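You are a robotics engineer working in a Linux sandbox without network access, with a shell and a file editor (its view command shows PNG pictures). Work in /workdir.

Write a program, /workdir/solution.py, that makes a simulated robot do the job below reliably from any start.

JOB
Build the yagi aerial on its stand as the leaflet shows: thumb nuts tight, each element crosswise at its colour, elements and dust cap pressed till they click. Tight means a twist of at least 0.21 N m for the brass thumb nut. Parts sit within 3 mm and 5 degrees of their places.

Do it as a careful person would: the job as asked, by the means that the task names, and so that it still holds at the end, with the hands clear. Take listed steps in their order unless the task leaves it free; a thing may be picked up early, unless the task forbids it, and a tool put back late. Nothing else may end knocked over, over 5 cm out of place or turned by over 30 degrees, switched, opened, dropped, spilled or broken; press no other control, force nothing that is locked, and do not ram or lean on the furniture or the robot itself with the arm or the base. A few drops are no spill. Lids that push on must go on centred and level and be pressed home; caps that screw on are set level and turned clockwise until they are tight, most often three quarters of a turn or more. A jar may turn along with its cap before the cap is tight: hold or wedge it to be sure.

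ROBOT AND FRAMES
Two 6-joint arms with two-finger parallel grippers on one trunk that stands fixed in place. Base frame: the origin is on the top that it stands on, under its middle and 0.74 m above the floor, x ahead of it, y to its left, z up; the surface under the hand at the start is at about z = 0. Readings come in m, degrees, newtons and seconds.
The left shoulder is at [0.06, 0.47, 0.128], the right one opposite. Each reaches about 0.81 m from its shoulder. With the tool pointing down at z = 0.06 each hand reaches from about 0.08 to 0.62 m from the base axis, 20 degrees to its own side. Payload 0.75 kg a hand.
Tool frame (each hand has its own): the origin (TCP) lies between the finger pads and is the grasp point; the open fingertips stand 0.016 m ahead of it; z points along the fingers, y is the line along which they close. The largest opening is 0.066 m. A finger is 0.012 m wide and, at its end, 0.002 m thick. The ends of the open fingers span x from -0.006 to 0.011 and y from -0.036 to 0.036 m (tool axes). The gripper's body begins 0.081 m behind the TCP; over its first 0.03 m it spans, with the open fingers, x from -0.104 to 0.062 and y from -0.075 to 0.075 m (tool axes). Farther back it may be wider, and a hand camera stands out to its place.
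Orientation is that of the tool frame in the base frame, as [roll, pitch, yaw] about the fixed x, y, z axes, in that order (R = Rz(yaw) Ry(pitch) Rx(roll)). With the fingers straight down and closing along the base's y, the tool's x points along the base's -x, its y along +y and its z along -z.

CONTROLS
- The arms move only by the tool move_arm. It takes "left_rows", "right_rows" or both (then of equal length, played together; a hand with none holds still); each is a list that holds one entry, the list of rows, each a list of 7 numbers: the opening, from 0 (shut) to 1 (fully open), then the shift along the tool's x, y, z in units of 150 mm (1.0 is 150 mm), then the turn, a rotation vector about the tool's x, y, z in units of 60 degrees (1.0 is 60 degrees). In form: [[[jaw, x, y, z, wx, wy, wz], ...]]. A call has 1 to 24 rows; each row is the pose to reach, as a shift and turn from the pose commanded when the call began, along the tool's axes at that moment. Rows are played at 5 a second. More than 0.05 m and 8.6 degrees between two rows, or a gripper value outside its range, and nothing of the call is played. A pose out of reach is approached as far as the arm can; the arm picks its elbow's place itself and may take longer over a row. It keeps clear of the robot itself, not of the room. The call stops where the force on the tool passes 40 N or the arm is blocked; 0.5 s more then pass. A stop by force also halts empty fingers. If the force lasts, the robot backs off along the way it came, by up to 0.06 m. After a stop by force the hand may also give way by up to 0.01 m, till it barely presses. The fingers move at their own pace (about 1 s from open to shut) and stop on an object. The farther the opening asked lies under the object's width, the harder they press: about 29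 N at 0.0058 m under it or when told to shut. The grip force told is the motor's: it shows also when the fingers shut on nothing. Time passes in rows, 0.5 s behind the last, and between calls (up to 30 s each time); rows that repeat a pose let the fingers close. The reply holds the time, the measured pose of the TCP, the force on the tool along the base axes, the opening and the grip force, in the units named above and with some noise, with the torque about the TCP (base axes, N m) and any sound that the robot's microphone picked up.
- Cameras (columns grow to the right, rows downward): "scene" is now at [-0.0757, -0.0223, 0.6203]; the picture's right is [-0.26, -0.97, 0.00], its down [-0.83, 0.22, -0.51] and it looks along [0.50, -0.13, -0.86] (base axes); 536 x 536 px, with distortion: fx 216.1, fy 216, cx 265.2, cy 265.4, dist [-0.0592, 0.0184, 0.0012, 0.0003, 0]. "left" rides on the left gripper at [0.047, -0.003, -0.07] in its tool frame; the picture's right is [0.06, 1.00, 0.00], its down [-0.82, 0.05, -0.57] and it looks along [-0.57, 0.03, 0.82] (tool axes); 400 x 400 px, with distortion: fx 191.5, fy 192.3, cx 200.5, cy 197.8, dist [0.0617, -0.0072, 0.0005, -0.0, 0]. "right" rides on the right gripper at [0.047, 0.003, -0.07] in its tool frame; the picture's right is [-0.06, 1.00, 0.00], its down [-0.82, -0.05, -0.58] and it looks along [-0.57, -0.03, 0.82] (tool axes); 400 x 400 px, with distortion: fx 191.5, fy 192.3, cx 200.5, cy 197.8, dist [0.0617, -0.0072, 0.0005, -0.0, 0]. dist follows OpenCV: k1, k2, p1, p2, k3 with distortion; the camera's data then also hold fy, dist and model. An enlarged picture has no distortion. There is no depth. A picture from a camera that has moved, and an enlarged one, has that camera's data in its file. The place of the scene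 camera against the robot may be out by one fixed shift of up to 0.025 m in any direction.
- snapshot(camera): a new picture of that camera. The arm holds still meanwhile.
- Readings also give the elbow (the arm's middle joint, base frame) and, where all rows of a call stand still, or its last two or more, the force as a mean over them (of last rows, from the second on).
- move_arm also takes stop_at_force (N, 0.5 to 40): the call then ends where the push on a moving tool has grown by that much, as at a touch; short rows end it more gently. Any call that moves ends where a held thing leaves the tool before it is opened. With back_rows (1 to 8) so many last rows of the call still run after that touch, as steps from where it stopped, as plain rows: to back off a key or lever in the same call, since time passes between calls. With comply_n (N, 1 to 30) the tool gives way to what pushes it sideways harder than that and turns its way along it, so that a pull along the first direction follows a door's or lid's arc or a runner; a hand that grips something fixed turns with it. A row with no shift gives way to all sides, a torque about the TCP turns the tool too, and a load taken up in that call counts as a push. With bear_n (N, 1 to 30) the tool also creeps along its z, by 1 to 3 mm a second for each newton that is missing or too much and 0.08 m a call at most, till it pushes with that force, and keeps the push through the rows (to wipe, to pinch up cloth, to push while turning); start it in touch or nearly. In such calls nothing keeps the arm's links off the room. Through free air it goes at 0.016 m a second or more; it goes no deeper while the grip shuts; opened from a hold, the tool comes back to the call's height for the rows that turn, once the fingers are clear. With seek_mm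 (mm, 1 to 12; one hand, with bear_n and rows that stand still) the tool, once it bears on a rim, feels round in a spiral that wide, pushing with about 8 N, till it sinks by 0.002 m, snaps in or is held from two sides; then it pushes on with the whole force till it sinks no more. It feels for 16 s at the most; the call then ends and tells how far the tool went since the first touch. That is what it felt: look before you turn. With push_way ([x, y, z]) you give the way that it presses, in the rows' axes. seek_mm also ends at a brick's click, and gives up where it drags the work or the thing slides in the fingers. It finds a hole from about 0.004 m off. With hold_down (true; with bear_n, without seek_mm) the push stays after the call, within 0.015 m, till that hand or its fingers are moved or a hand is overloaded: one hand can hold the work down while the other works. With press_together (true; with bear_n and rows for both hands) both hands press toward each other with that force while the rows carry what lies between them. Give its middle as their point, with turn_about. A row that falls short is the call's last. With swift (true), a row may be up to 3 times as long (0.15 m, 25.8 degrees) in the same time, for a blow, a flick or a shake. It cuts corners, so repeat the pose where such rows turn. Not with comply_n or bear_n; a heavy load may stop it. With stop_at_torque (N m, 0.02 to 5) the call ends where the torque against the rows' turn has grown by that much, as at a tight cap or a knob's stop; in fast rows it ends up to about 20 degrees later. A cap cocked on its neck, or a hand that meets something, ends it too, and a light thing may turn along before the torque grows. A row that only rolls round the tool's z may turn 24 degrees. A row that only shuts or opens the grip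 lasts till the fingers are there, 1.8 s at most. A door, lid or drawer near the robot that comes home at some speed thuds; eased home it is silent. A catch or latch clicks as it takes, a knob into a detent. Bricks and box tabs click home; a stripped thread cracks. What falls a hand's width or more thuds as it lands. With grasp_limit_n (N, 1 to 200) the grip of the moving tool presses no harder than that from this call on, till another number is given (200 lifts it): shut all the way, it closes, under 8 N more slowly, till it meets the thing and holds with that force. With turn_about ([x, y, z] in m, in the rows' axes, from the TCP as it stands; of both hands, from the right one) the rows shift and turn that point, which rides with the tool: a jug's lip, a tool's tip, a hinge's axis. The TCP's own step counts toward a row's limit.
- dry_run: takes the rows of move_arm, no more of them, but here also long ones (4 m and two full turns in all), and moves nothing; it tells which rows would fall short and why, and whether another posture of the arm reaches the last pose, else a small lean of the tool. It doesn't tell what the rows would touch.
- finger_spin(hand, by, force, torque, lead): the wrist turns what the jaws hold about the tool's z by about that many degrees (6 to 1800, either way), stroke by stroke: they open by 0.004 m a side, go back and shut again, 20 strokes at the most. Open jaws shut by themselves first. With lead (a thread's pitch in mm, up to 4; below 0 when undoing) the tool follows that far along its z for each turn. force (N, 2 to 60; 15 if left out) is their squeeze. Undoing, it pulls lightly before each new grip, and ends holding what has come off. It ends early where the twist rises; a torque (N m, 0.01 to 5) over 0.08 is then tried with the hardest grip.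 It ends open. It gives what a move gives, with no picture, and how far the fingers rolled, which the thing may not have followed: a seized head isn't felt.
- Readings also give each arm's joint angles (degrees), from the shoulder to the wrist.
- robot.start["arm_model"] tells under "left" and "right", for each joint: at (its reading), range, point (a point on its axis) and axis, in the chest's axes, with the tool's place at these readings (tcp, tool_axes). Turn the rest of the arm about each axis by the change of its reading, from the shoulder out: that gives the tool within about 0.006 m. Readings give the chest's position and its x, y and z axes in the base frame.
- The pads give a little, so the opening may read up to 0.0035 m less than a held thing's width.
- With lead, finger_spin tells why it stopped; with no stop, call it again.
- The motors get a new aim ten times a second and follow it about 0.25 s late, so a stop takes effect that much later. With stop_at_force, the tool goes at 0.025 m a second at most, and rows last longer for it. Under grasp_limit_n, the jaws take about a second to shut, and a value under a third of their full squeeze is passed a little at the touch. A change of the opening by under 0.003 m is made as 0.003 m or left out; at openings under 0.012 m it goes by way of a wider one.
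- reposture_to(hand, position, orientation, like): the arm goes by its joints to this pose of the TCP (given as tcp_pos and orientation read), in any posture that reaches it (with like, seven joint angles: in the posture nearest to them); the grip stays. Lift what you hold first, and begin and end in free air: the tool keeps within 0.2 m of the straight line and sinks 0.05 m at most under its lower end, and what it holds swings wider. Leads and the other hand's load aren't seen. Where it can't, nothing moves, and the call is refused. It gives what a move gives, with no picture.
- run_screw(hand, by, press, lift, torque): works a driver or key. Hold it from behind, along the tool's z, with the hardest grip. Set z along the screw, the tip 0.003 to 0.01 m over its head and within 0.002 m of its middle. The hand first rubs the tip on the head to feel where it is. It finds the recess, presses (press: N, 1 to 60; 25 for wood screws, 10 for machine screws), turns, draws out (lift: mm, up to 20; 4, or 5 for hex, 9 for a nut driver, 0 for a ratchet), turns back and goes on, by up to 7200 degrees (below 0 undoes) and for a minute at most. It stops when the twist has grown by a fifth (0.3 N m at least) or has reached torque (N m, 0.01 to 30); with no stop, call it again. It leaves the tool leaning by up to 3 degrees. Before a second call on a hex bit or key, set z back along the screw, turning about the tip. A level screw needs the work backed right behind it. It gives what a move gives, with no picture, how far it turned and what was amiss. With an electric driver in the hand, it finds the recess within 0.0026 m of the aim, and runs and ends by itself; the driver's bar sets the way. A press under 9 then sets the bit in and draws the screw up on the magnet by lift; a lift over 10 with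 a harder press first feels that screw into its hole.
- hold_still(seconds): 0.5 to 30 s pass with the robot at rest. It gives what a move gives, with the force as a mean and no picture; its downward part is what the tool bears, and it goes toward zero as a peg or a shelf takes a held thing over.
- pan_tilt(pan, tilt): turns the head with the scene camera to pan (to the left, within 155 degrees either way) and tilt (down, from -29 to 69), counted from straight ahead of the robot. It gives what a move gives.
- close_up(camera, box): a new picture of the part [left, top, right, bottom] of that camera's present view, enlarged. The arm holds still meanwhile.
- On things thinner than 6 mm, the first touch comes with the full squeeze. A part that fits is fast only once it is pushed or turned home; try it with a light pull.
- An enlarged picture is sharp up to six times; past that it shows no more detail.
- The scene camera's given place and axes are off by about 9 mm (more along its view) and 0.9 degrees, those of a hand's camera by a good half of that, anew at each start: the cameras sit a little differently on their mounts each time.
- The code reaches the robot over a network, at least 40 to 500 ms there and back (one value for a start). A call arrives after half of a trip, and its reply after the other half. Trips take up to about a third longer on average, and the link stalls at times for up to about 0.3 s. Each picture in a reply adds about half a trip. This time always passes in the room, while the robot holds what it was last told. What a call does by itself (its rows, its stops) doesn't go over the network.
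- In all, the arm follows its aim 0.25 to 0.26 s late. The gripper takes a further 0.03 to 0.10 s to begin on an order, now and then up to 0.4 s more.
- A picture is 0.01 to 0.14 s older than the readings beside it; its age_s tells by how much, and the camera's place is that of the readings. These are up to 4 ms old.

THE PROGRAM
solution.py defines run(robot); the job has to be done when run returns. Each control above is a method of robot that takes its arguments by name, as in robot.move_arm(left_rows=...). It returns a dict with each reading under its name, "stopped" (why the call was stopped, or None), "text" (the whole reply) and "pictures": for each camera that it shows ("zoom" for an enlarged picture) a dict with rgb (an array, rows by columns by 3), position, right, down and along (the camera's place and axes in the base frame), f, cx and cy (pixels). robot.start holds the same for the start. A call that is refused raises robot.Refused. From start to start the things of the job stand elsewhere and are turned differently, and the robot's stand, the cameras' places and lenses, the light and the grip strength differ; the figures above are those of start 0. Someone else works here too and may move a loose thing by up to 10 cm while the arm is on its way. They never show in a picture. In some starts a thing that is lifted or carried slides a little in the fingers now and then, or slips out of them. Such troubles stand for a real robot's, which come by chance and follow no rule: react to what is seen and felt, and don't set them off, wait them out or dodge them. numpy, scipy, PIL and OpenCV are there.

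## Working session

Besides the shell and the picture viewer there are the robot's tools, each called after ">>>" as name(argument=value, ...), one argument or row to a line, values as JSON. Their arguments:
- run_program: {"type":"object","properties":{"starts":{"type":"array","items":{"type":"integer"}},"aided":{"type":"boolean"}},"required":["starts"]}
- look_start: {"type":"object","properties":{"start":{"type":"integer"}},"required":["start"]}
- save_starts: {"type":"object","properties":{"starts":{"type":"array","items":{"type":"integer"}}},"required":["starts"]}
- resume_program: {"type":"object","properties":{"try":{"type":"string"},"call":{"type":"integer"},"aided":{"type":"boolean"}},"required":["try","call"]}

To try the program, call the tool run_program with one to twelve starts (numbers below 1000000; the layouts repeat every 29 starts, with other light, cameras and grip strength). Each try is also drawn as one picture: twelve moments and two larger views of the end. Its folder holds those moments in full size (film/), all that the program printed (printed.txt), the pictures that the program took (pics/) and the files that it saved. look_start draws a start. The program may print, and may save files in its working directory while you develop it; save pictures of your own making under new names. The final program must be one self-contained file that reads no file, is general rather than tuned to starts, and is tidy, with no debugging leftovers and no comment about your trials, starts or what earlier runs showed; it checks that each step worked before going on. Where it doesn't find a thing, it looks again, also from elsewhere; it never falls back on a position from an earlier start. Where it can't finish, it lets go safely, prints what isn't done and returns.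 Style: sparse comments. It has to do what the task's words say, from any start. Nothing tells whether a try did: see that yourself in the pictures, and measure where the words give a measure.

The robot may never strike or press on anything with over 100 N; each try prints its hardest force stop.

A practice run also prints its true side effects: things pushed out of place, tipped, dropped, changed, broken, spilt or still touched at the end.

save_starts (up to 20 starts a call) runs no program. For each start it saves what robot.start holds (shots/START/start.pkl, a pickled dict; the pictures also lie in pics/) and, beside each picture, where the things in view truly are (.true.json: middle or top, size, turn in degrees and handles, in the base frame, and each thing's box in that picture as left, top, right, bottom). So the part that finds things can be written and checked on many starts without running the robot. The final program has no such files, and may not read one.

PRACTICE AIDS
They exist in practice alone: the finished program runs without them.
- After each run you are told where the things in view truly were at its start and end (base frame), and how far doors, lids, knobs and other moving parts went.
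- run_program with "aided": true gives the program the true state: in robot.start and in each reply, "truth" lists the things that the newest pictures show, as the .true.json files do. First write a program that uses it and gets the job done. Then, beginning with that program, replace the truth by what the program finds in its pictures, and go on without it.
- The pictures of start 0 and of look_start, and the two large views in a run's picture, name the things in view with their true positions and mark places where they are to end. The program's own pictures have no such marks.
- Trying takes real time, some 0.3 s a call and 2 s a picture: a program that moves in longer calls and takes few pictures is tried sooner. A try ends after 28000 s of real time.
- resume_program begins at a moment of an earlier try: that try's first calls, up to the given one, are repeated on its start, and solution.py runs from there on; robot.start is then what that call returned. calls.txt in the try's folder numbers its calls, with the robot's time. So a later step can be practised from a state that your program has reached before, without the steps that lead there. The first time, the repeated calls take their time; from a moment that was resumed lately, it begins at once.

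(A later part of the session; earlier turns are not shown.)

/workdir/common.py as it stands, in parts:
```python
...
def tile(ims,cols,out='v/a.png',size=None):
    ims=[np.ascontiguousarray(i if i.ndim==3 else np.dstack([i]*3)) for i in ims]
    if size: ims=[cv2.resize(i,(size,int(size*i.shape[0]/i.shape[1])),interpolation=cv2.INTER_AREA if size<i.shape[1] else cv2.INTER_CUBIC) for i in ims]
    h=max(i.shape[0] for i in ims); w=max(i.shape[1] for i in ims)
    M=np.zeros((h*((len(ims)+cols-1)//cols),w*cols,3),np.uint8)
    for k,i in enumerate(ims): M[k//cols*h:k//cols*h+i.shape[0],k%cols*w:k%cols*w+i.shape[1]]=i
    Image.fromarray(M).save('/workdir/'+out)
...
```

```bash
cd /workdir && cat src/f_cell.py
```

```text
class Thing:
    def __init__(self, kind, T, shape=None, sure=False):
        self.kind, self.shape, self.sure, self.built = kind, shape or SHAPES[kind], sure, False
        self.put(T)

    def put(self, T):
        if self.kind in ORDER and T[2, 0] > 0.3:
            T = T @ frame(R=rz(math.pi))
        self.T, self.solids, self.points = T, [s.moved(T) for s in self.shape.solids], apply(T, self.shape.points)
        self.lo, self.hi = self.points.min(0), self.points.max(0)
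        self.middle = self.solids[0].corners.mean(0)


def fixture(kind, *solids):
    shape = Shape(0)
    shape.solids = list(solids)
    return Thing(kind, np.eye(4), shape)


def wires(solid, step):
    """Points on the lines between a solid's corners that lie on its surface."""
    P = [a + (b - a) * t for a, b in itertools.combinations(solid.corners, 2)
         for t in np.linspace(0, 1, 2 + int(np.linalg.norm(b - a) / step))]
    P = np.array(P)[solid.distance(np.array(P)) > -1e-4]
    return P[np.unique(np.floor(P / step), axis=0, return_index=True)[1]]


@functools.lru_cache(None)
def gripper(width):
    """The hand at this opening (mm), in the tool's frame."""
    s = Shape(0)
    lump = Solid([mm(x, y, z) for x, z in ((-30, -76), (-72, -72), (-110, -92), (-90, -145), (-30, -145)) for y in (-32, 32)])
    s.solids = finger_solids(width * MM) + [
        block(mm(-33, -39 - width / 2, -81), mm(29, 39 + width / 2, -54)), block(mm(-39, -79, -119), mm(39, 79, -77)),
        block(mm(30, -23, -108), mm(66, 23, -67)), block(mm(-43, -39, -230), mm(43, 39, -115)), lump]
    tips = mm(*[[x, side * (width / 2 + y), 16] for x in (-3, 2, 7) for y in (0, 2.3) for side in (-1, 1)])
    s.points = np.vstack([tips] + [wires(solid, 0.008 if k < 2 else 0.02) for k, solid in enumerate(s.solids)])
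    return s


def gap(shape, T, things, most=0.03):
    """The clearance between a shape at T and the things, up to most."""
    P = apply(T, shape.points)
    lo, hi, back = P.min(0), P.max(0), inv(T)
    for thing in things:
        if (thing.lo - hi).max() > most or (lo - thing.hi).max() > most:
            continue
        near = P[((P > thing.lo - most) & (P < thing.hi + most)).all(1)]
        if len(near):
            most = min(most, *(solid.distance(near).min() for solid in thing.solids))
        near = apply(back, thing.points[((thing.points > lo - most) & (thing.points < hi + most)).all(1)])
        if len(near):
            most = min(most, *(solid.distance(near).min() for solid in shape.solids))
    return most


def lowest(shape, T):
    return (shape.points @ T[2, :3]).min() + T[2, 3]


class Cell:
    """The robot, what is known of its bench, and safe ways across it."""

    def __init__(self, robot):
        self.robot = robot
        self.arms = [Arm(robot, hand) for hand in ('left', 'right')]
        self.body = [fixture('trunk', prism((0, 0), 0.06, 0, 0.04)), fixture('pole', prism((0, 0), 0.035, 0, 0.7))]
        self.body += [fixture('base', prism(arm.chain.base, 0.112, 0, 0.021, 8), prism(arm.chain.base, 0.08, 0, 0.17)) for arm in self.arms]
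        self.furniture, self.parts, self.stand, self.boom = [], [], None, None
        self.scene_error = np.eye(4)

    def things(self, *without):
        every = self.body + self.furniture + [self.stand, self.boom] + self.parts
        return [t for t in every if t is not None and t not in without and all(t is not arm.load for arm in self.arms)]

    def room(self, arm, q, things, width=None, most=0.03):
        """The clearance of hand, forearm and load at these readings."""
        T, pts, _ = arm.chain.links(q + arm.bent(q))
        hand = gripper(round((arm.width if width is None else width) / MM / 2) * 2)
        least = gap(hand, T, things, min(most, lowest(hand, T)))
        forearm = np.linspace(pts[2], pts[3], 6)
        least = min([least] + [s.distance(forearm).min() - 0.04 for t in things if t.hi[2] > 0.2 for s in t.solids])
        if arm.load is not None:
            least = gap(arm.load.shape, T @ arm.hold, things, min(least, lowest(arm.load.shape, T @ arm.hold)))
        return least

    def route(self, arm, goal, start=None, margin=0.025):
        """Readings to pass on the way to goal, or None."""
        start, things = arm.q if start is None else start, self.things()
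        ends = [(arm.pose(q), self.room(arm, q, things)) for q in (start, goal)]

        def free(a, b):
            count = max(2, int(abs((b - a) * [3, 3, 2, 1, 1, 1]).max() / (0.04 if arm.load is self.boom else 0.07)))
            for t in sorted(np.arange(1, count + 1) / count, key=lambda t: abs(t - 0.5)):
                q = a + (b - a) * t
                T = arm.pose(q)
                need = min([margin] + [room - 0.002 + 0.25 * np.linalg.norm(T[:3, 3] - U[:3, 3]) for U, room in ends])
                if self.room(arm, q, things) < need:
                    return False
            return True

        def raised(T, height):
            qs = (arm.solve(frame([*(T[:2, 3] + (arm.chain.base[:2] - T[:2, 3]) * k), max(height, T[2, 3])], T[:3, :3]), RAD) for k in (0, 0.15))
            return next((q for q in qs if q is not None), None)

        def ways():
            yield []
            for height in (0.11, 0.17, 0.24):
                up, over = (raised(T, height) for T, _ in ends)
                yield from ([up], [over], [up, over])
            up, over = (raised(T, 0.15) for T, _ in ends)
            for x, y, z in itertools.product((0.29, 0.25, 0.32), (0.15, 0.3, 0.0), (0.17, 0.23)):
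                middle = arm.solve(frame([x, y * np.sign(arm.chain.base[1]), z], pointing(0)), 0)
                if middle is not None:
                    turn = [np.r_[middle[:5], q[5]] for q in (start, goal)]
                    yield from ([up, *turn, over], [up, turn[0], over], [up, turn[1], over])
        for way in ways():
            path = [start] + [q for q in way if q is not None] + [goal]
            if all(free(a, b) for a, b in zip(path, path[1:])):
                return path[1:]
        return None

    def travel(self, arm, goal):
        for other in self.arms:
            if other is not arm:
                self.park(other)
        self.drive(arm, goal)

    def drive(self, arm, goal):
        path = self.route(arm, goal) or self.route(arm, goal, margin=0.01)
        if path is None:
            raise Trouble('no free way for the %s arm' % arm.hand)
        stop = arm.follow(path)
        if stop:
            raise Trouble(stop)

    def park(self, arm):
        goal = np.array([-72, -17, 94, 0, 103, 0]) * RAD
        if abs(arm.q - goal).max() > 0.1:
            self.drive(arm, goal)

    def viewpoints(self, arm, place, distances=(0.19,), leans=(0, -25, 20), step=30):
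        """Readings at which the camera has place just above its fingers."""
        things = self.things()
        for distance, lean, yaw in itertools.product(distances, leans, range(0, 360, step)):
            T = frame(R=pointing(yaw * RAD, lean * RAD))
            T[:3, 3] = place - apply(T @ arm.mount(), unit(np.array([0, -0.36, 1])) * distance)
            q = arm.solve(T)
            if q is not None and q[4] > 0.3 and self.room(arm, q, things) > 0.028:
                yield q

    def effort(self, a, b):
        return float(abs((a - b) * [1.5, 1.5, 1, 1, 1, 1]).max())

    def solids(self, *kinds):
        return [s for t in self.things() if t.kind in kinds for s in t.solids]

    def floor(self, p):
        plate = self.stand.solids[0]
        return 0.008 if plate.distance(np.array([p[0], p[1], 0.004])) < 0 else 0.0

    def scene_views(self, pans=(0, 28, -28)):
        spots = {0: [(0.3, 0.2), (0.3, -0.2), (0.55, 0), (0.15, 0)], 28: [(0.2, 0.55), (0.48, 0.5)], -28: [(0.2, -0.55), (0.48, -0.5)]}
        views = []
        for arm in self.arms:
            self.park(arm)
        for pan in pans:
            self.robot.pan_tilt(pan=pan, tilt=56)
            whole = self.robot.snapshot(camera='scene')['pictures']['scene']
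            view = View(whole, self.scene_error @ camera_pose(whole))
            for spot in spots[pan]:
                size = int(view.f * 0.8)
                corner = np.clip(view.project([*spot, 0]) - size / 2, 0, view.w - size).astype(int).tolist()
                pic = self.robot.close_up(camera='scene', box=corner + [c + size for c in corner])['pictures']['zoom']
                views.append(View(pic, self.scene_error @ camera_pose(pic)))
        return views

    def find_fixtures(self):
        for _ in range(3):
            views = self.scene_views()
            T = find_stand(views[:4], self.solids('trunk', 'base'))
            if T is not None:
                break
        else:
            raise Trouble('the stand is not to be seen')
        self.stand = Thing('stand', frame([*T[:2, 3], 0], rz(heading(T[:, 0]))))
        self.scene_error = self.stand.T @ inv(T)
        for view in views:
            view.pose = self.scene_error @ view.pose
        self.survey(views)

    def survey(self, views=None):
        """Finds everything that the head's camera shows."""
        views = views or self.scene_views()
        if self.boom is None or not self.boom.built:
            T = find_boom(views, self.solids('trunk', 'base', 'stand'))
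            if T is not None:
                self.boom = Thing('boom', frame([*T[:2, 3], 0.02], rz(heading(T[:, 0]))))
        if not self.furniture:
            self.furniture = [Thing('furniture', T, shape) for shape, T in find_furniture(views, self.solids('trunk', 'base', 'boom'))]
        self.sight(views, (0.3, 0), 1.5, False)

    def sight(self, views, centre, size, close, covers=()):
        """Brings the list of loose parts in line with what these views show."""
        things = [t for t in self.things() if t.kind != 'pole']
        big = [s for t in things if t.kind not in STOCK or t.built for s in t.solids] + list(covers)
        hidden = [s for t in things if t.built or t.kind in ('trunk', 'base', 'boom') or t.hi[2] > 0.1 for s in t.solids] + list(covers)
        spots = [(colour, p, view) for view in views for colour, p in blobs(view, hidden)]
        if not any(t.kind == 'black' and (t.built or t.sure and np.linalg.norm(t.middle[:2] - centre) > size) for t in self.parts):
            spots += [('black', p, min(views, key=lambda v: abs(v.project(p) - v.w / 2).max())) for p in dark_spots(views, centre, size, hidden)]
        found = []
        for colour, p, view in sorted(spots, key=lambda s: abs(s[2].project(s[1]) - s[2].w / 2).max()):
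            if any(colour == c and np.linalg.norm(p - t.middle) < (0.012 if close else 0.022) for c, t, _ in found):
                continue
            kind, fit = recognise(view, colour, p, big, self.floor)
            if fit.score > 0.55 or colour != 'black' and fit.score > 0.3:
                whole = view.inside(view.project(apply(fit.T, SHAPES[kind].points)), -4).mean() > 0.9
                found.append((colour, Thing(kind, fit.T, sure=close and whole and fit.score > 0.6), fit.score))
        blacks = sorted((f for f in found if f[0] == 'black'), key=lambda f: -f[2])
        found = [thing for colour, thing, _ in found if colour != 'black'] + [f[1] for f in blacks[:1]]

        def exposed(thing):
            P = thing.solids[0].corners
            return any(v.inside(v.project(P), 6).all() and not any(s.hides(v.eye, P, 0.003).any() for s in big) for v in views)
        for old in [t for t in self.things() if t.kind in STOCK and not t.built]:
            alike = [t for t in found if COLOUR.get(t.kind, t.kind) == COLOUR.get(old.kind, old.kind)]
            twin = min(alike, key=lambda t: np.linalg.norm(t.middle - old.middle), default=None)
            apart = 1.0 if twin is None else np.linalg.norm(twin.middle - old.middle)
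            if apart < 0.024:
                found.remove(twin)
                if twin.sure or not (old.sure and apart < 0.016 or close):
                    old.kind, old.shape, old.sure = twin.kind, twin.shape, twin.sure
                    old.put(twin.T)
            elif exposed(old) and (close or old.kind != 'black' or twin):
                self.parts.remove(old)
        self.parts += found

    def measure_fingers(self, arm):
        """Where the camera sits against the fingertips: (pose in the tool's frame, information)."""
        results = []
        for width in (0.04, WIDEST):
            arm.grip(width)
            view = arm.look(mm(0, 0, 8), 0.09, True)
            guesses = [frame(view.pose[:3, 2] * depth) for depth in np.arange(-0.015, 0.016, 0.005)]
            fit = best_fit(view, finger_shape(arm.width), guesses, 45, doubt(0.01, 0.6))
            if fit.score > 0.4:
                results.append((inv(fit.T) @ view.pose, about(fit.info, fit.T[:3, 3], view.eye)))
        return results

    def calibrate(self):
        """Learns each arm's errors and the stand's true place from views of the stand."""
        sigma = np.r_[np.array([1.2, 1.2, 1.2, 2.5, 2.5, 2.5]) * RAD, np.array([0.01, 0.06, 0.1, 0.5, 0.5, 0.5]) * RAD, [0.006] * 3, [0.6 * RAD] * 3]
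        prior = np.diag(np.r_[sigma, sigma, 0.03, 0.03, 0.0004, 0.03 * RAD, 0.03 * RAD, 1.5 * RAD] ** -2.0)
        first, mounts, sights, fit_floor = self.stand.T, [], [], np.linalg.inv(doubt(0.0005, 0.12))

        def rows(k, q):
            arm, J = self.arms[k], np.zeros((6, 42))
            J[:, 18 * k:18 * k + 18], J[:, 36:] = arm.slope(q), -np.eye(6)
            J[:3, 39:] = -np.cross(np.eye(3), (arm.pose(q) @ arm.mount())[:3, 3] - self.stand.T[:3, 3]).T
            return J

        def adjust():
            for _ in range(4):
                x = np.r_[self.arms[0].errors, self.arms[1].errors, between(first, self.stand.T)]
                terms = [(np.eye(6, 42, 18 * k + 12), between(self.arms[k].mount(), M), W) for k, M, W in mounts]
                terms += [(rows(k, q), between(self.arms[k].pose(q) @ self.arms[k].mount(), self.stand.T @ M), W) for k, q, M, W in sights]
                H, g = prior.copy(), -prior @ x
                for J, r, W in terms:
                    W = W / max(1, (r @ W @ r / 20) ** 0.5)
                    H, g = H + J.T @ W @ J, g + J.T @ W @ r
                step = np.linalg.solve(H, g)
                for k, arm in enumerate(self.arms):
                    arm.errors = arm.errors + step[18 * k:18 * k + 18]
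                before = self.stand.T
                self.stand.put(nudged(before, step[36:]))
                self.scene_error = self.stand.T @ inv(before) @ self.scene_error
                for thing in self.furniture + self.parts + [self.boom] * bool(self.boom):
                    thing.put(self.stand.T @ inv(before) @ thing.T)
            return np.linalg.inv(H)

        def floored(info, floor):
            return np.linalg.inv(np.linalg.inv(info + doubt(1, 60)) + floor)
        cov = adjust()
        for k, arm in enumerate(self.arms):
            marks = [apply(self.stand.T, mm(x, 0, 25)) for x in (45, 425)]
            options = [(q, x) for x, mark in zip((45, 425), marks) for q in self.viewpoints(arm, mark, (0.22,), (0, -30, 30), 30)
                       if arm.pose(q)[2, 3] > 0.115 and self.room(arm, q, self.things(), most=0.06) > 0.055]
            good = 0
            while options and good < 9:
                def gain(option):
                    J = rows(k, option[0])
                    return np.linalg.slogdet(np.eye(6) + np.linalg.solve(4 * fit_floor, J @ cov @ J.T))[1] - 1.2 * self.effort(arm.q, option[0])
                q, x = options.pop(int(np.argmax([gain(o) for o in options])))
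                self.travel(arm, q)
                if not any(m[0] == k for m in mounts):
                    mounts += [(k, M, floored(info, fit_floor / 4)) for M, info in self.measure_fingers(arm)]
                    cov = adjust()
                mark = apply(self.stand.T, mm(x, 0, 25))
                view = arm.look(mark, 0.26)
                J = rows(k, arm.q)
                vague = np.linalg.inv(about(np.linalg.inv(J @ cov @ J.T + fit_floor), view.eye, mark))
                spread = np.sqrt(np.diag(vague)[:3].max())
                offsets = [np.zeros(6)] + list(np.random.default_rng(good).multivariate_normal(np.zeros(6), vague, 40 if spread > 0.004 else 0))
                guesses = [nudged(frame(mark), d) @ inv(frame(mark)) @ self.stand.T for d in offsets]
                covers = arm.fingers() + self.solids('boom')
                fit = best_fit(view, SHAPES['stand'], guesses, view.pixels(0.008 + 3 * spread, mark),
                               about(np.linalg.inv(vague * 4), mark, self.stand.T[:3, 3]), covers, 5, (12, 8, 5, 3))
                if fit.score > 0.5:
                    good += 1
                    sights.append((k, arm.q, inv(fit.T) @ view.pose, floored(about(fit.info, fit.T[:3, 3], view.eye), fit_floor)))
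                    cov = adjust()
                self.debug('cal', arm.hand, x, 'score', fit.score, 'spread', spread * 1e3, 'miss', (apply(fit.T, mm(x, 0, 25)) - mark) * 1e3)
            if good < 4 or not any(m[0] == k for m in mounts):
                raise Trouble('the %s camera does not make out the stand' % arm.hand)
        self.debug('errors', [np.r_[a.errors[:12] / RAD, a.errors[12:15] * 1e3, a.errors[15:] / RAD] for a in self.arms], self.stand.T[:3, 3] * 1e3)
        self.debug('resid', np.array([between(self.arms[k].pose(q) @ self.arms[k].mount(), self.stand.T @ M) for k, q, M, W in sights]).std(0) * [1e3, 1e3, 1e3, 57, 57, 57])
```

```bash
cd /workdir && cat src/g_hands.py src/h_job.py src/xdev.py src/x5.py dev.py common.py snaps.py
```

```text
BACK = 0.035


class Grasp:
    """A way to hold a part: the tool's pose in the part's frame, and the width between the fingers."""

    def __init__(self, point, approach, closing, width, cost=0.0, centre=2.0):
        self.T = frame(point, np.c_[np.cross(closing, approach), closing, approach]) @ frame(mm(-centre, 0, -16))
        self.width, self.cost, self.opening = width * MM, cost, (width + 14) * MM


def backed(T, distance):
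    return T @ frame([0, 0, -distance])


def raised(T, height):
    return shifted(T, EZ * height)


@functools.lru_cache(None)
def grasps(kind):
    """Ways to carry a part as it lies."""
    if kind in ORDER:
        down = EX
        styles = ([(mm(-3.2, 0, 11), EY, 24, 0.3), (mm(3.5, 0, 9), EZ, 42, 0), (mm(3, 0, 27), EY, 10, 1), (mm(2.5, 0, -7.5), EY, 8, 1.5)]
                  if kind == 'white' else [(mm(3.6, 0, 14), EY, 18, 0), (mm(3, 0, 4), EZ, 32.6, 0.3), (mm(2.5, 0, -7.5), EY, 8, 1.2)])
    else:
        down, width = -EZ, 30 if kind == 'nut' else 16
        styles = [(mm(0, 0, 4 if kind == 'nut' else 5), rz(a * RAD)[:, 0], width, 0) for a in range(0, 180, 15)]
    found, alone = [], [Thing(kind, np.eye(4))]
    for (point, closing, width, cost), tilt, side, rise in itertools.product(styles, (0, 15, -15, 30, -30), (1, -1), (0, 2.5)):
        lift = (rise + 5 * abs(math.sin(tilt * RAD))) * MM
        if kind in ORDER or not rise:
            grasp = Grasp(point - down * lift, rot(closing * tilt * RAD) @ down, closing * side, width,
                          cost + abs(tilt) / (30 if kind in ORDER else 5) + rise / 3, 2.0 if kind in ORDER else 0.0)
            if gap(gripper(round(width) + 5), grasp.T, alone) > 0.0014:
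                found.append(grasp)
    return found


@functools.lru_cache(None)
def slanted(kind):
    """Ways to take a lying element so that the hand can stand it up."""
    found = []
    for tilt, cost in ((40, 0), (35, 0.3), (44, 0.3)):
        approach = np.array([math.cos(tilt * RAD), 0, -math.sin(tilt * RAD)])
        if kind == 'white':
            corner, wire = mm(-8, 0, 20.9), mm(0, 0, 13.7)
            point = corner + approach * ((wire - corner) @ approach - 3 * MM) + np.cross(EY, approach) * MM
        else:
            point = mm(4.2, 0, 15.8) + np.cross(EY, approach) * 5 * MM
        found.append(Grasp(point, approach, EY, 24 if kind == 'white' else 18, cost))
    return found


class Hands(Cell):
    """Finding, taking and laying down loose things."""

    def reachable(self, arm, T, opening, things, back=BACK):
        """How free (up to 5 mm) the fingers are on their way in to T; below zero where they cannot go."""
        qs = [arm.solve(backed(T, d)) for d in (0, back)]
        if any(q is None or q[4] < 0.22 or q[2] < 0.33 for q in qs):
            return -1.0
        hand = gripper(round(opening / MM / 2) * 2)
        if lowest(hand, T) < -0.001 or gap(hand, T, things, 0.002) < 0.0002:
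            return -1.0
        return min([gap(hand, backed(T, d), things, 0.005) for d in (0.003, 0.012, 0.024)] + [self.room(arm, qs[1], things, opening, 0.005)])

    def choices(self, T, options, things, arms=None, count=6):
        """The best (cost, arm, grasp) for a part at T."""
        ranked = []
        for arm, grasp in itertools.product(arms or self.arms, options):
            q = arm.solve(T @ grasp.T)
            if q is not None:
                lean = math.acos(min(1, -(T @ grasp.T)[2, 2]))
                ranked.append((grasp.cost + 0.5 * lean + 0.15 * self.effort(q, arm.q) + max(0, 0.8 - q[2]) * 2, arm, grasp))
        found = []
        for cost, arm, grasp in sorted(ranked, key=lambda r: r[0]):
            if len(found) >= count and cost > sorted(f[0] for f in found)[count - 1]:
                break
            for spare, extra in ((14, 0), (9, 0.8), (6, 2)):
                fitted = copy.copy(grasp)
                fitted.opening = grasp.width + spare * MM
                room = self.reachable(arm, T @ grasp.T, fitted.opening, things)
                if room > 0.0015:
                    found.append((cost + extra + max(0, 0.0045 - room) * 700, arm, fitted))
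                    if room > 0.003:
                        break
        return sorted(found, key=lambda f: f[0])[:count]

    def inspect(self, place, arms=None, skip=0, span=0.2):
        """Looks closely at a place and what lies round it."""
        options = []
        for arm in sorted(arms or self.arms, key=lambda a: np.linalg.norm(a.chain.base[:2] - place[:2])):
            tall = [s for t in self.things() if t.kind != 'pole' and t.hi[2] > 0.015 and (t.built or t.kind not in STOCK) for s in t.solids]
            around = place + mm(*[[x, y, 2] for x in (-12, 0, 12) for y in (-12, 0, 12)])
            for q in self.viewpoints(arm, place, (0.19,) if not skip else (0.19, 0.25)):
                eye = (arm.pose(q) @ arm.mount())[:3, 3]
                hidden = np.mean(np.any([s.hides(eye, around) for s in tall], 0))
                options.append((self.effort(q, arm.q) + 4 * hidden + 1.5 * (1 + arm.pose(q)[2, 2]) * 8, arm, q))
            if len(options) > 3:
                break
        options.sort(key=lambda o: o[0])
        for _, arm, q in options[min(skip * 5, len(options) - 1):]:
            if self.route(arm, q) is not None:
                arm.jaw = 1.0
                self.travel(arm, q)
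                self.sight([arm.look(place, span)], place[:2], span * 1.4, True, arm.fingers())
                return

    def loose(self, kind):
        return [t for t in self.parts if t.kind == kind and not t.built]

    def confirm(self, part):
        """Makes sure of a part's pose; false if it is not there."""
        for skip in range(3):
            if part not in self.parts or part.sure:
                break
            self.inspect(part.middle, skip=skip)
        if part in self.parts and not part.sure:
            self.parts.remove(part)
        return part in self.parts

    def find(self, kind, near):
        """A loose part of this kind, closely seen."""
        def hiding_places():
            yield from self.lost
            yield None
            yield from (apply(self.stand.T, mm(x, 0, 10)) for x in (-20, 90, 400, 490, 250))
            yield from (np.array([x, y, 0.01]) for x, y in itertools.product((0.18, 0.08, 0.3), (0.62, -0.62)))
            yield from (np.array([x, y * side, 0.01]) for side, x in zip((1, -1, 1, -1), (0.2, 0.33, 0.46, 0.1)) for y in np.arange(-0.6, 0.61, 0.15))
            yield None
        for place in hiding_places():
            while self.loose(kind):
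                part = min(self.loose(kind), key=lambda t: np.linalg.norm(t.middle - near) - 0.05 * t.sure)
                if self.confirm(part) and part.kind == kind:
                    self.lost = []
                    return part
                self.lost.append(part.middle)
            if place is None:
                self.survey()
            else:
                self.inspect(place, span=0.3)
        raise Trouble('no %s part is to be found' % kind)

    def refit(self, view, thing, T, slack, turn, covers):
        """The pose of a thing that should be within slack (m) of T."""
        scale = view.pixels(MM, apply(T, thing.shape.solids[0].corners.mean(0)))
        paint = view.paint.get(COLOUR.get(thing.kind, thing.kind))
        reaches = tuple(int(np.clip(k * scale, 3, 14)) for k in (3, 2, 1.2, 0.8))
        prior = doubt(slack, turn)
        fits = [fit_shape([view], thing.shape, T, prior, covers, reaches, paint)]
        if fits[0].score < 0.68:
            fits.append(best_fit(view, thing.shape, [T], 2 * slack / MM * scale, prior, covers, 1, reaches, paint))
        return max(fits, key=lambda fit: fit.score)

    def covers(self, arm, place, *without):
        near = [t for t in self.things(*without) if t.kind != 'pole' and max((t.lo - place).max(), (place - t.hi).max()) < 0.07]
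        load = [s.moved(arm.pose() @ arm.hold) for s in arm.load.shape.solids] if arm.load else []
        return arm.fingers() + load + [s for t in near for s in t.solids]

    def pick(self, arm, part, grasp):
        arm.jaw = min(1.0, grasp.opening / WIDEST)
        self.travel(arm, arm.solve(backed(part.T @ grasp.T, BACK), 0))
        upright = 1.5 if part.kind in COLOUR else 5
        for distance in (0.02, 0.009):
            view = arm.look(part.middle, 0.085)
            fit = self.refit(view, part, part.T, 0.005, upright, self.covers(arm, part.middle, part))
            self.debug('pick', part.kind, arm.hand, 'score', fit.score, 'shift', between(part.T, fit.T) * [1e3, 1e3, 1e3, 57, 57, 57], 'low', lowest(part.shape, fit.T) * 1e3)
            if fit.score < 0.5 or abs(fit.T[:3, 3] - part.T[:3, 3]).max() > 0.015:
                part.sure = False
                arm.move(backed(arm.pose(), 0.02))
                raise Trouble('the %s part is not where it was' % part.kind)
            part.put(fit.T)
            arm.move(backed(part.T @ grasp.T, distance), 0.005)
        goal = part.T @ grasp.T
        arm.settle(backed(goal, 0.009))
        stop = arm.move(goal, 0.003)
        arm.settle(goal, 0.0009, tries=2)
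        self.debug('   at', between(goal, arm.pose()) * [1e3, 1e3, 1e3, 57, 57, 57], stop)
        width = arm.grip(0)
        arm.load, arm.hold = part, inv(arm.pose()) @ part.T
        self.debug('   width', width * 1e3, grasp.width * 1e3)
        if not grasp.width - 0.005 < width < grasp.width + 0.003:
            self.release(arm, grasp.opening)
            raise Trouble('the fingers missed the %s part' % part.kind)
        arm.move(raised(arm.pose(), 0.03))
        self.check_hold(arm, 0.003, 8)

    def check_hold(self, arm, slack=0.002, turn=4):
        """Measures how the load sits in the fingers."""
        part = arm.load
        view = arm.look(apply(arm.hold, part.shape.solids[0].corners.mean(0)), 0.075, True)
        fit = self.refit(view, part, arm.hold, slack, turn, arm.fingers(True))
        self.debug('   hold', part.kind, fit.score, between(arm.hold, fit.T) * [1e3, 1e3, 1e3, 57, 57, 57])
        if fit.score < 0.45 or arm.width < 0.004:
            raise Trouble('the %s part has slipped' % part.kind)
        arm.hold = fit.T
        return view

    def release(self, arm, opening, back=BACK):
        part = arm.load
        part.put(arm.pose() @ arm.hold)
        part.sure, arm.load = False, None
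        arm.grip(opening)
        arm.move(backed(arm.pose(), back))

    def lay(self, arm, T, opening):
        part = arm.load
        self.travel(arm, arm.solve(raised(T, 0.025) @ inv(arm.hold), 0))
        self.check_hold(arm)
        arm.move(raised(T, 0.008) @ inv(arm.hold))
        arm.move(T @ inv(arm.hold), 0.003)
        self.release(arm, opening)
        part.put(T)
        part.sure = True

    def spots(self, part, near, extra=()):
        """Free places on the bench for a part, the nearest first."""
        things = self.things(part) + list(extra)
        places = [np.array([x, y, 0.0]) for x in np.arange(0.13, 0.48, 0.025) for y in np.arange(-0.6, 0.61, 0.04)]
        disc = Shape(0)
        disc.solids = [prism((0, 0), 0.036, 0.001, 0.02, 16)]
        return (p for p in sorted(places, key=lambda p: np.linalg.norm((p - near)[:2])) if gap(disc, frame(p), things, 0.012) >= 0.012)

    def restage(self, part, takers, near, extra=()):
        """Lays an element where one of the takers, each (arm, grasp), can get it."""
        things = self.things(part)
        carriers = [c for arm in self.arms for c in self.choices(part.T, grasps(part.kind), things, [arm], 5)]
        carriers.sort(key=lambda c: c[0])
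        best, half = None, 0.008 if part.kind == 'white' else 0.006
        for count, p in enumerate(self.spots(part, near, extra) if carriers else []):
            if best and count > best[-1] + 12:
                break
            for yaw, (taker, slant) in itertools.product(np.arange(12) * 30 * RAD, takers):
                T = lying(p + EZ * half, yaw)
                q = taker.solve(T @ slant.T, 12 * RAD)
                if q is None or q[4] < 0.5 or q[2] < 0.7:
                    continue
                base = slant.cost + 2 * np.linalg.norm((p - near)[:2]) + 0.3 * abs(q[3]) + 0.1 * abs(q[5])
                if best and base + carriers[0][0] > best[0] or self.reachable(taker, T @ slant.T, slant.opening + 0.01, things + list(extra)) < 0.004:
                    continue
                for cost, arm, grasp in carriers:
                    there = arm.solve(T @ grasp.T)
                    if there is not None:
                        cost += base + 0.15 * self.effort(there, arm.solve(part.T @ grasp.T)) + 0.3 * (arm is not taker)
                        if (not best or cost < best[0]) and self.reachable(arm, T @ grasp.T, grasp.opening, things) > 0.003:
                            best = (cost, arm, grasp, T, count)
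        if not best:
            raise Trouble('no way to move the %s part' % part.kind)
        _, arm, grasp, T, _ = best
        self.debug('restage', part.kind, arm.hand, 'width', grasp.width, 'open', grasp.opening, 'from', part.middle * 1e3, 'to', T[:3, 3] * 1e3)
        self.pick(arm, part, grasp)
        self.lay(arm, T, grasp.width + 0.012)


class Job(Hands):
    """The steps of the leaflet."""

    def __init__(self, robot):
        super().__init__(robot)
        self.lost = []

    def seat(self):
        return self.stand.T @ frame([0, 0, SEAT])

    def boom_fit(self, arm, T, xs, slack, turn, held=False):
        """The boom's pose from views of the stretches at xs."""
        views = [arm.look(apply(T, [x, 0, 0]), span, held) for x, span in xs]
        covers = arm.fingers(held)
        guesses = [T @ frame([shift, 0, 0]) for shift in ((-0.02, 0, 0.02) if slack > 0.006 else (0,))]
        prior = about(doubt(slack, turn), apply(T, [xs[0][0], 0, 0]), T[:3, 3])
        fits = [best_fit(views[0], SHAPES['boom'], [G], views[0].pixels(min(2 * slack, 0.014), apply(T, [xs[0][0], 0, 0])), prior, covers) for G in guesses]
        fit = max(fits, key=lambda fit: fit.score + 0.03 * marks_match(views, fit.T))
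        return fit_shape(views, SHAPES['boom'], fit.T, prior, covers, (8, 5, 3), anchor=T)

    def mount_boom(self):
        boom, seat = self.boom, self.seat()
        things = self.things(boom)
        options = []
        for arm, x, tilt, side in itertools.product(self.arms, (228, 213, 243), (0, 15, -15, 28, -28), (1, -1)):
            grasp = Grasp(mm(x, 0, -15 + 5 * abs(math.sin(tilt * RAD))), ry(tilt * RAD) @ -EZ, EY * side, 22, 0, 0)
            ends = [arm.solve(T @ grasp.T) for T in (boom.T, seat, raised(seat, 0.05))]
            if all(q is not None and q[2] > 0.4 for q in ends):
                cost = abs(x - 228) / 10 + abs(tilt) / 20 + 2 * (side > 0) + max(0, 1.0 - min(q[2] for q in ends))
                options.append((cost, arm, grasp))
        for cost, arm, grasp in sorted(options, key=lambda o: o[0]):
            if self.reachable(arm, boom.T @ grasp.T, grasp.opening, things) > 0.003:
                break
        else:
            raise Trouble('no way to take the boom')
        x = grasp.T[0, 3]
        ahead = -np.sign(grasp.T[0, 0])
        self.debug('boom', arm.hand, cost, x, ahead)
        arm.jaw = 1.0
        self.travel(arm, arm.solve(backed(boom.T @ grasp.T, 0.07), 0))
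        for distance, slack in ((0.03, 0.012), (0.012, 0.003)):
            fit = self.boom_fit(arm, boom.T, [(x + 0.03 * ahead, 0.16), (x + 0.15 * ahead, 0.12)], slack, (0.5, 0.5, 2))
            self.debug('   fit', fit.score, between(boom.T, fit.T) * [1e3, 1e3, 1e3, 57, 57, 57])
            if fit.score < 0.45:
                raise Trouble('the boom is not where it was')
            boom.put(fit.T)
            arm.move(backed(boom.T @ grasp.T, distance))
            arm.jaw = grasp.opening / WIDEST
        arm.settle(backed(boom.T @ grasp.T, 0.012))
        arm.move(boom.T @ grasp.T, 0.004)
        width = arm.grip(0)
        arm.load, arm.hold = boom, inv(arm.pose()) @ boom.T
        self.debug('   width', width)
        arm.move(raised(arm.pose(), 0.05))

        def measure_hold(slack):
            fit = self.boom_fit(arm, arm.hold, [(x + 0.02 * ahead, 0.1), (0.04 if ahead < 0 else 0.42, 0.07)], slack, (1, 3, 1), True)
            self.debug('   hold', fit.score, between(arm.hold, fit.T) * [1e3, 1e3, 1e3, 57, 57, 57])
            if fit.score < 0.4:
                raise Trouble('the boom has slipped')
            arm.hold = fit.T
        measure_hold(0.003)
        aside = self.stand.T[:3, 1] * (-0.035 * np.sign(self.stand.T[0, 1]))
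        self.travel(arm, arm.solve(shifted(seat, aside + EZ * 0.045) @ inv(arm.hold), 0))
        measure_hold(0.003)
        views = [arm.look(apply(self.stand.T, p), span) for p, span in ((mm(30, 0, 55), 0.09), (mm(110, 0, 20), 0.16))]
        fit = fit_shape(views, SHAPES['stand'], self.stand.T, about(doubt(0.002, 0.3), arm.pose()[:3, 3], self.stand.T[:3, 3]),
                        self.covers(arm, seat[:3, 3], self.stand), (10, 6, 4))
        self.debug('   stand', fit.score, between(self.stand.T, fit.T) * [1e3, 1e3, 1e3, 57, 57, 57])
        seat = fit.T @ frame([0, 0, SEAT])
        holes = apply(arm.hold, mm(27, 0, -20))
        arm.move(raised(seat, 0.047) @ inv(arm.hold))
        arm.move(raised(seat, 0.037) @ inv(arm.hold), 0.004)
        self.debug('   settle', arm.settle(raised(seat, 0.037) @ inv(arm.hold), 0.0005, holes, 8))
        self.snap('above')
        for height in (0.03, 0.024, 0.012, 0):
            stop = arm.move(raised(seat, height) @ inv(arm.hold), 0.003)
            self.debug('   down', height, stop, between(raised(seat, height), arm.pose() @ arm.hold) * [1e3, 1e3, 1e3, 57, 57, 57], arm.reply[arm.hand + '_wrist_force'])
            self.snap('down')
        measure_hold(0.003)
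        self.release(arm, 0.04)
        boom.put(self.seat())
        boom.built = True


import pickle,time,os,traceback
from PIL import Image
np.set_printoptions(precision=2,suppress=True,linewidth=170)
LOG=open('log.txt','w'); T0=time.time()
class Proxy:
    def __init__(s,robot): s.r=robot; s.n=0; s.start=robot.start; s.Refused=robot.Refused; s.truth={}; s.clock=0
    def __getattr__(s,k):
        f=getattr(s.r,k)
        def g(**kw):
            r=f(**kw); s.n+=1; s.clock=r.get('clock',s.clock)
            for l in r.get('text','').split('\n'):
                if any(w in l for w in('sound','click','thud','crack','heard','left the')): print('   SAY',s.n,l[:200],file=LOG,flush=True)
            return r
        return g
def debug(self,*a): print(f'[{self.robot.n}]',*[round(float(x),3) if isinstance(x,(float,np.floating)) else x for x in a],file=LOG,flush=True)
def snap(self,tag,place=None,size=90):
    w=self.robot.r.start['pictures']['scene'] if not hasattr(self,'w') else self.w
    self.robot.pan_tilt(pan=0,tilt=56); w=self.robot.snapshot(camera='scene')['pictures']['scene']; v=View(w,self.scene_error@camera_pose(w))
    c=np.clip(v.project(apply(self.stand.T,mm(40,0,60)) if place is None else place)-size/2,0,536-size).astype(int).tolist()
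    z=self.robot.close_up(camera='scene',box=c+[x+size for x in c])['pictures']['zoom']
    Image.fromarray(z['rgb']).save(f'snap_{self.robot.n:04d}_{tag}.png')
def save(c,name):
    arms=[{k:v for k,v in a.__dict__.items() if k not in('robot','chain','load')} for a in c.arms]
    th=lambda t:None if t is None else dict(kind=t.kind,T=t.T,sure=t.sure,built=t.built,corners=[s.corners for s in t.shape.solids],rows=t.shape.rows if t.kind=='furniture' else None,extra={k:v for k,v in t.__dict__.items() if k in('slot','home')})
    extra={k:v for k,v in c.__dict__.items() if k not in('robot','arms','body','furniture','parts','stand','boom') and isinstance(v,(int,float,list,dict,np.ndarray,bool))}
    try: pickle.dumps(extra)
    except Exception: extra=dict(scene_error=c.scene_error)
    pickle.dump(dict(n=c.robot.n,start=c.robot.start,arms=arms,furniture=[th(t) for t in c.furniture],parts=[th(t) for t in c.parts],stand=th(c.stand),boom=th(c.boom),extra=extra),open(f'ck_{name}.pkl','wb'))
    c.debug('CHECKPOINT',name,'calls',c.robot.n,'clock',c.robot.clock,'real',round(time.time()-T0),'cpu',round(time.process_time()))
def load(robot,path):
    d=pickle.load(open(path,'rb')); robot.start=d['start']; robot.n=d['n']; c=Job(robot)
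    for a,s in zip(c.arms,d['arms']): a.__dict__.update(s)
    def th(x):
        if x is None: return None
        sh=None
        if x['kind']=='furniture': sh=Shape(0); sh.solids=[Solid(k) for k in x['corners']]; sh.rows=x['rows']
        t=Thing(x['kind'],x['T'],sh,x['sure']); t.built=x['built']; t.__dict__.update(x.get('extra',{})); return t
    c.furniture=[th(x) for x in d['furniture']]; c.parts=[th(x) for x in d['parts']]; c.stand=th(d['stand']); c.boom=th(d['boom']); c.__dict__.update(d['extra'])
    return c
Cell.debug=debug; Cell.snap=snap
def run(robot):
    c=Job(Proxy(robot))
    for a in c.arms:
        a.sync(); T=a.pose(); a.move(shifted(T,[0,0,max(0.01,.27-T[2,3])]),.04)
    c.find_fixtures(); c.calibrate(); save(c,'cal')
    c.mount_boom(); c.snap('end'); save(c,'boom')
from common import *
import os,time
for f in sorted(os.path.basename(p)[:-3] for p in glob.glob('/workdir/src/[a-m]_*.py')): exec(open(f'/workdir/src/{f}.py').read())
def draw(view,items,scale=2,covers=()):
    im=cv2.resize(view.rgb,None,fx=scale,fy=scale,interpolation=cv2.INTER_CUBIC)
    for shape,T in items:
        t=Trace(view,shape,T,covers)
        for uv,a in zip(t.uv,t.along):
            p=(uv+.5)*scale-.5
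            cv2.line(im,tuple(((p-a*2)*16).astype(int)),tuple(((p+a*2)*16).astype(int)),(255,0,255),1,cv2.LINE_AA,4)
    return im
def fit_dims(items,builder,D,names,rounds=(6,4,3),prior=None,sig=1.5):
    """items: list of [view,T,extraD]"""
    import inspect
    D={**{k:p.default for k,p in inspect.signature(builder).parameters.items() if k in names},**D}
    for reach in rounds:
        tr=[]
        for it in items:
            sh=builder(**{**D,**it[2]}); it[1]=fit_shape([it[0]],sh,it[1],doubt(.03,4) if prior is None else prior,reaches=(reach,)).T
            t=Trace(it[0],sh,it[1]); t.search(reach); tr.append(t)
        n=len(names); N=n+6*len(items)
        H=np.zeros((N,N)); g=np.zeros(N)
        for k,(it,t) in enumerate(zip(items,tr)):
            miss,w,J=t.misses(it[1],reach*.4); eye=apply(inv(it[1]),it[0].eye)
            Jd=np.zeros((len(miss),n))
            for j,nm in enumerate(names):
                P,_,_,_,idx=builder(**{**D,**it[2],nm:D[nm]+1e-3}).seen(eye)
                m={i:p for i,p in zip(idx,P)}; P2=np.array([m.get(i,p) for i,p in zip(t.index,t.P)])
                dd=(P2-t.P)/1e-3; dd[np.linalg.norm(dd,axis=1)>.005]=0
                Jd[:,j]=((dd@it[1][:3,:3].T)*J[:,:3]).sum(1)
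            F=np.zeros((len(miss),N)); F[:,:n]=Jd; F[:,n+6*k:n+6*k+6]=J
            H+=(F*w[:,None]).T@F; g+=F.T@(w*miss)
            H[n+6*k:n+6*k+6,n+6*k:n+6*k+6]+=doubt(.03,4)
        H[:n,:n]+=np.eye(n)/sig**2
        x=np.linalg.solve(H,g)
        for j,nm in enumerate(names): D[nm]+=x[j]
        for k,it in enumerate(items): it[1]=nudged(it[1],x[n+6*k:n+6*k+6])
    sd=np.sqrt(np.diag(np.linalg.inv(H)))
    print({nm:(round(float(D[nm]),2),round(float(sd[j]),2)) for j,nm in enumerate(names)})
    return D
import numpy as np, cv2, pickle, json
def project(p, P):
    P=np.asarray(P,float); d=P-p['position']
    z=d@p['along']; x=d@p['right']/z; y=d@p['down']/z
    if 'dist' in p:
        k1,k2,p1,p2,k3=p['dist']; r=x*x+y*y; g=1+r*(k1+r*(k2+r*k3))
        x,y=x*g+2*p1*x*y+p2*(r+2*x*x), y*g+p1*(r+2*y*y)+2*p2*x*y
    return np.stack([p['cx']+p['f']*x,p['cy']+p.get('fy',p['f'])*y],-1)
def ortho(p,z=0,x0=0.0,x1=0.75,y0=-0.8,y1=0.8,res=0.002):
    xs=np.arange(x1,x0,-res); ys=np.arange(y1,y0,-res)
    X,Y=np.meshgrid(xs,ys,indexing='ij')
    uv=project(p,np.stack([X,Y,X*0+z],-1)).astype(np.float32)
    return cv2.remap(p['rgb'],uv[...,0],uv[...,1],cv2.INTER_CUBIC)
def start(s): return pickle.load(open(f'/workdir/shots/{s}/start.pkl','rb'))
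from PIL import Image
import glob
def tile(ims,cols,out='v/a.png',size=None):
    ims=[np.ascontiguousarray(i if i.ndim==3 else np.dstack([i]*3)) for i in ims]
    if size: ims=[cv2.resize(i,(size,int(size*i.shape[0]/i.shape[1])),interpolation=cv2.INTER_AREA if size<i.shape[1] else cv2.INTER_CUBIC) for i in ims]
    h=max(i.shape[0] for i in ims); w=max(i.shape[1] for i in ims)
    M=np.zeros((h*((len(ims)+cols-1)//cols),w*cols,3),np.uint8)
    for k,i in enumerate(ims): M[k//cols*h:k//cols*h+i.shape[0],k%cols*w:k%cols*w+i.shape[1]]=i
    Image.fromarray(M).save('/workdir/'+out)
def last(): return sorted(glob.glob('/workdir/runs/*'))[-1]
np.set_printoptions(precision=2,suppress=True,linewidth=170)
def loadpic(path):
    p={k:(np.array(v) if isinstance(v,list) else v) for k,v in json.load(open(path+'.json')).items()}
    p['rgb']=np.array(Image.open(path+'.png').convert('RGB')); return p
def hit(p,uv,z):
    uv=np.array(uv,float); d=p['along']+np.outer((uv[...,0]-p['cx'])/p['f'],p['right'])+np.outer((uv[...,1]-p['cy'])/p['f'],p['down'])
    return p['position']+d*((z-p['position'][2])/d[:,2])[:,None]
from common import *
import sys
F=sorted(glob.glob((sys.argv[1] if len(sys.argv)>1 else last())+'/snap_*.png'))[-12:]
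ims=[np.array(Image.open(f).convert('RGB')) for f in F]
for im,f in zip(ims,F): cv2.putText(im,f.split('snap_')[1][:-4],(5,25),0,.8,(255,0,255),2)
tile(ims,4,size=390)
```

```bash
cd /workdir && cat runs/017_start1/log.txt | tail -40; ls runs/017_start1 runs/017_start1/pics | head -90; sed -n 60,120p runs/017_start1/calls.txt | cut -c1-200
```

```text
[26] cal left 45 score 0.625 spread 34.737 miss [ 19.47 -17.49   7.51]
[28] cal left 425 score 0.763 spread 15.346 miss [ 0.9  -1.46  8.7 ]
[30] cal left 45 score 0.663 spread 2.463 miss [-3.4  -0.77  0.12]
[32] cal left 425 score 0.686 spread 1.618 miss [-1.65  0.55 -1.89]
[34] cal left 425 score 0.67 spread 0.906 miss [-0.02  1.06  1.58]
[36] cal left 45 score 0.674 spread 0.94 miss [-0.55 -0.34  0.25]
[38] cal left 45 score 0.651 spread 0.85 miss [-0.17 -0.79 -0.21]
[40] cal left 45 score 0.605 spread 0.805 miss [ 0.23 -0.86  0.55]
[42] cal left 45 score 0.647 spread 0.783 miss [-0.34 -1.01 -0.71]
[50] cal right 425 score 0.796 spread 19.114 miss [-14.58  -3.14   3.41]
[52] cal right 425 score 0.769 spread 3.683 miss [-1.26  1.35 -1.57]
[54] cal right 425 score 0.782 spread 1.488 miss [-0.08 -0.81  0.1 ]
[56] cal right 425 score 0.744 spread 1.207 miss [ 1.14 -0.65 -2.76]
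[58] cal right 425 score 0.774 spread 1.304 miss [-1.09 -2.23  3.45]
[60] cal right 425 score 0.717 spread 1.078 miss [-0.25 -1.24  0.77]
[62] cal right 425 score 0.704 spread 0.87 miss [-0.11 -0.45  0.65]
[64] cal right 425 score 0.748 spread 0.805 miss [ 0.55 -0.72 -2.41]
[66] cal right 425 score 0.724 spread 0.853 miss [-0.95  0.27  0.66]
[66] errors [array([ 1.47,  0.04, -0.51, -2.95, -2.3 , -1.97,  0.  ,  0.04,  0.01,  0.19, -0.13, -0.  ,  0.16,  4.36, -2.61,  0.18, -0.57,  0.09]), array([ 0.13,  0.47, -0.41, -0.79,  0.03,  1.21,  0.  , -0.02, -0.02, -0.07,  0.35, -0.  , -8.22,  4.92,  8.64,  0.09,  0.11, -0.36])] [298.13 329.76  -0.  ]
[66] resid [0.86 1.21 1.22 0.26 0.22 0.14]
[66] CHECKPOINT cal calls 66 clock 103.5 real 83 cpu 9
[66] boom left 0.0 0.228 -1.0
[71]    fit 0.715 [ 0.59  1.67  3.07  0.34 -0.05  0.07]
[74]    fit 0.697 [-0.18  0.07 -0.06  0.03 -0.03  0.04]
[81]    width 0.022
[84]    hold 0.546 [ 0.76  0.23  1.31  0.14  0.38 -0.11]
[87]    hold 0.601 [ 0.19 -0.22 -0.02  0.08  0.04  0.06]
[89]    stand 0.422 [ 0.23 -1.98  1.69  0.11 -0.11  0.07]
[91]    settle 0.0
[95]    down 0.03 None [ 0.25  0.78  1.03  0.06 -0.16  0.11] [1.4, -1.5, 3.3]
[99]    down 0.024 None [ 0.77  1.04  0.62  0.35 -0.04 -0.03] [-0.7, 3.5, 0.2]
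[103]    down 0.012 None [ 1.08  0.88  4.9   0.24 -0.12 -0.1 ] [1.2, 2.0, 14.1]
[107]    down 0 None [ 1.37  0.33 12.68 -0.45 -0.43 -0.16] [-1.4, 6.3, 26.5]
[112]    hold 0.671 [  1.24   1.49 -25.05  -0.09  -5.71  -0.36]
[117] CHECKPOINT boom calls 117 clock 164.3 real 150 cpu 12
runs/017_start1:
calls.txt
ck_boom.pkl
ck_cal.pkl
film
film.png
log.txt
pics
printed.txt
snap_0094_above.png
snap_0098_down.png
snap_0102_down.png
snap_0106_down.png
snap_0110_down.png
snap_0117_end.png
solution.py

runs/017_start1/pics:
000_left.json
000_left.png
000_right.json
000_right.png
000_scene.json
000_scene.png
009_scene.json
009_scene.png
010_zoom.json
010_zoom.png
011_zoom.json
011_zoom.png
012_zoom.json
012_zoom.png
013_zoom.json
013_zoom.png
015_scene.json
015_scene.png
016_zoom.json
016_zoom.png
017_zoom.json
017_zoom.png
019_scene.json
019_scene.png
020_zoom.json
020_zoom.png
021_zoom.json
021_zoom.png
025_zoom.json
025_zoom.png
027_zoom.json
027_zoom.png
028_zoom.json
028_zoom.png
031_zoom.json
031_zoom.png
033_zoom.json
033_zoom.png
036_zoom.json
036_zoom.png
038_zoom.json
038_zoom.png
041_zoom.json
041_zoom.png
043_zoom.json
043_zoom.png
045_zoom.json
045_zoom.png
048_zoom.json
048_zoom.png
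054_zoom.json
054_zoom.png
057_zoom.json
057_zoom.png
058_zoom.json
058_zoom.png
060_zoom.json
060_zoom.png
063_zoom.json
063_zoom.png
065_zoom.json
065_zoom.png
068_zoom.json
068_zoom.png
070_zoom.json
070_zoom.png
073_zoom.json
073_zoom.png
075_zoom.json
075_zoom.png
078_zoom.json
078_zoom.png
60 96.0 s close_up
61 98.0 s move_arm
62 98.3 s close_up
63 100.8 s move_arm
64 101.0 s close_up
65 103.5 s move_arm
66 103.8 s close_up
67 109.8 s move_arm
68 111.2 s move_arm
69 116.4 s move_arm
70 116.7 s close_up
71 117.1 s close_up
72 119.1 s move_arm
73 119.4 s close_up
74 119.8 s close_up
75 121.4 s move_arm
76 122.5 s move_arm
77 123.7 s move_arm
78 124.9 s move_arm
79 126.1 s move_arm
80 127.7 s move_arm
81 129.2 s move_arm
82 131.2 s move_arm
83 131.5 s close_up
84 132.0 s close_up
85 134.9 s move_arm
86 135.1 s close_up
87 135.6 s close_up
88 136.0 s close_up
89 136.4 s close_up
90 138.3 s move_arm
91 139.7 s move_arm
92 141.3 s pan_tilt
93 141.6 s snapshot
94 142.2 s close_up
95 144.1 s move_arm
96 145.4 s pan_tilt
97 145.6 s snapshot
98 146.1 s close_up
99 148.0 s move_arm
100 149.3 s pan_tilt
101 149.6 s snapshot
102 150.0 s close_up
103 152.1 s move_arm
104 153.4 s pan_tilt
105 153.7 s snapshot
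106 154.1 s close_up
107 156.6 s move_arm
108 157.9 s pan_tilt
109 158.2 s snapshot
110 158.6 s close_up
111 159.2 s close_up
112 159.7 s close_up
113 161.2 s move_arm
114 163.0 s move_arm
115 164.3 s pan_tilt
116 164.6 s snapshot
117 165.0 s close_up
```

```bash
cd /workdir && cat > t.py <<'E'
from common import *
F=sorted(glob.glob('runs/017_start1/pics/*_zoom.png'))
F=[f for f in F if 80<int(f.split('/')[-1][:3])<114]
ims=[np.array(Image.open(f).convert('RGB')) for f in F]
for im,f in zip(ims,F): cv2.putText(im,f.split('/')[-1][:3],(5,25),0,.8,(255,0,255),2)
print([f[-12:] for f in F], [i.shape for i in ims])
tile(ims[:12],4,size=400)
E
python3 t.py
```

```text
['084_zoom.png', '085_zoom.png', '087_zoom.png', '088_zoom.png', '099_zoom.png', '100_zoom.png', '102_zoom.png', '103_zoom.png', '104_zoom.png', '106_zoom.png', '111_zoom.png'] [(400, 400, 3), (400, 400, 3), (400, 400, 3), (400, 400, 3), (400, 400, 3), (400, 400, 3), (400, 400, 3), (400, 400, 3), (400, 400, 3), (400, 400, 3), (536, 536, 3)]
```

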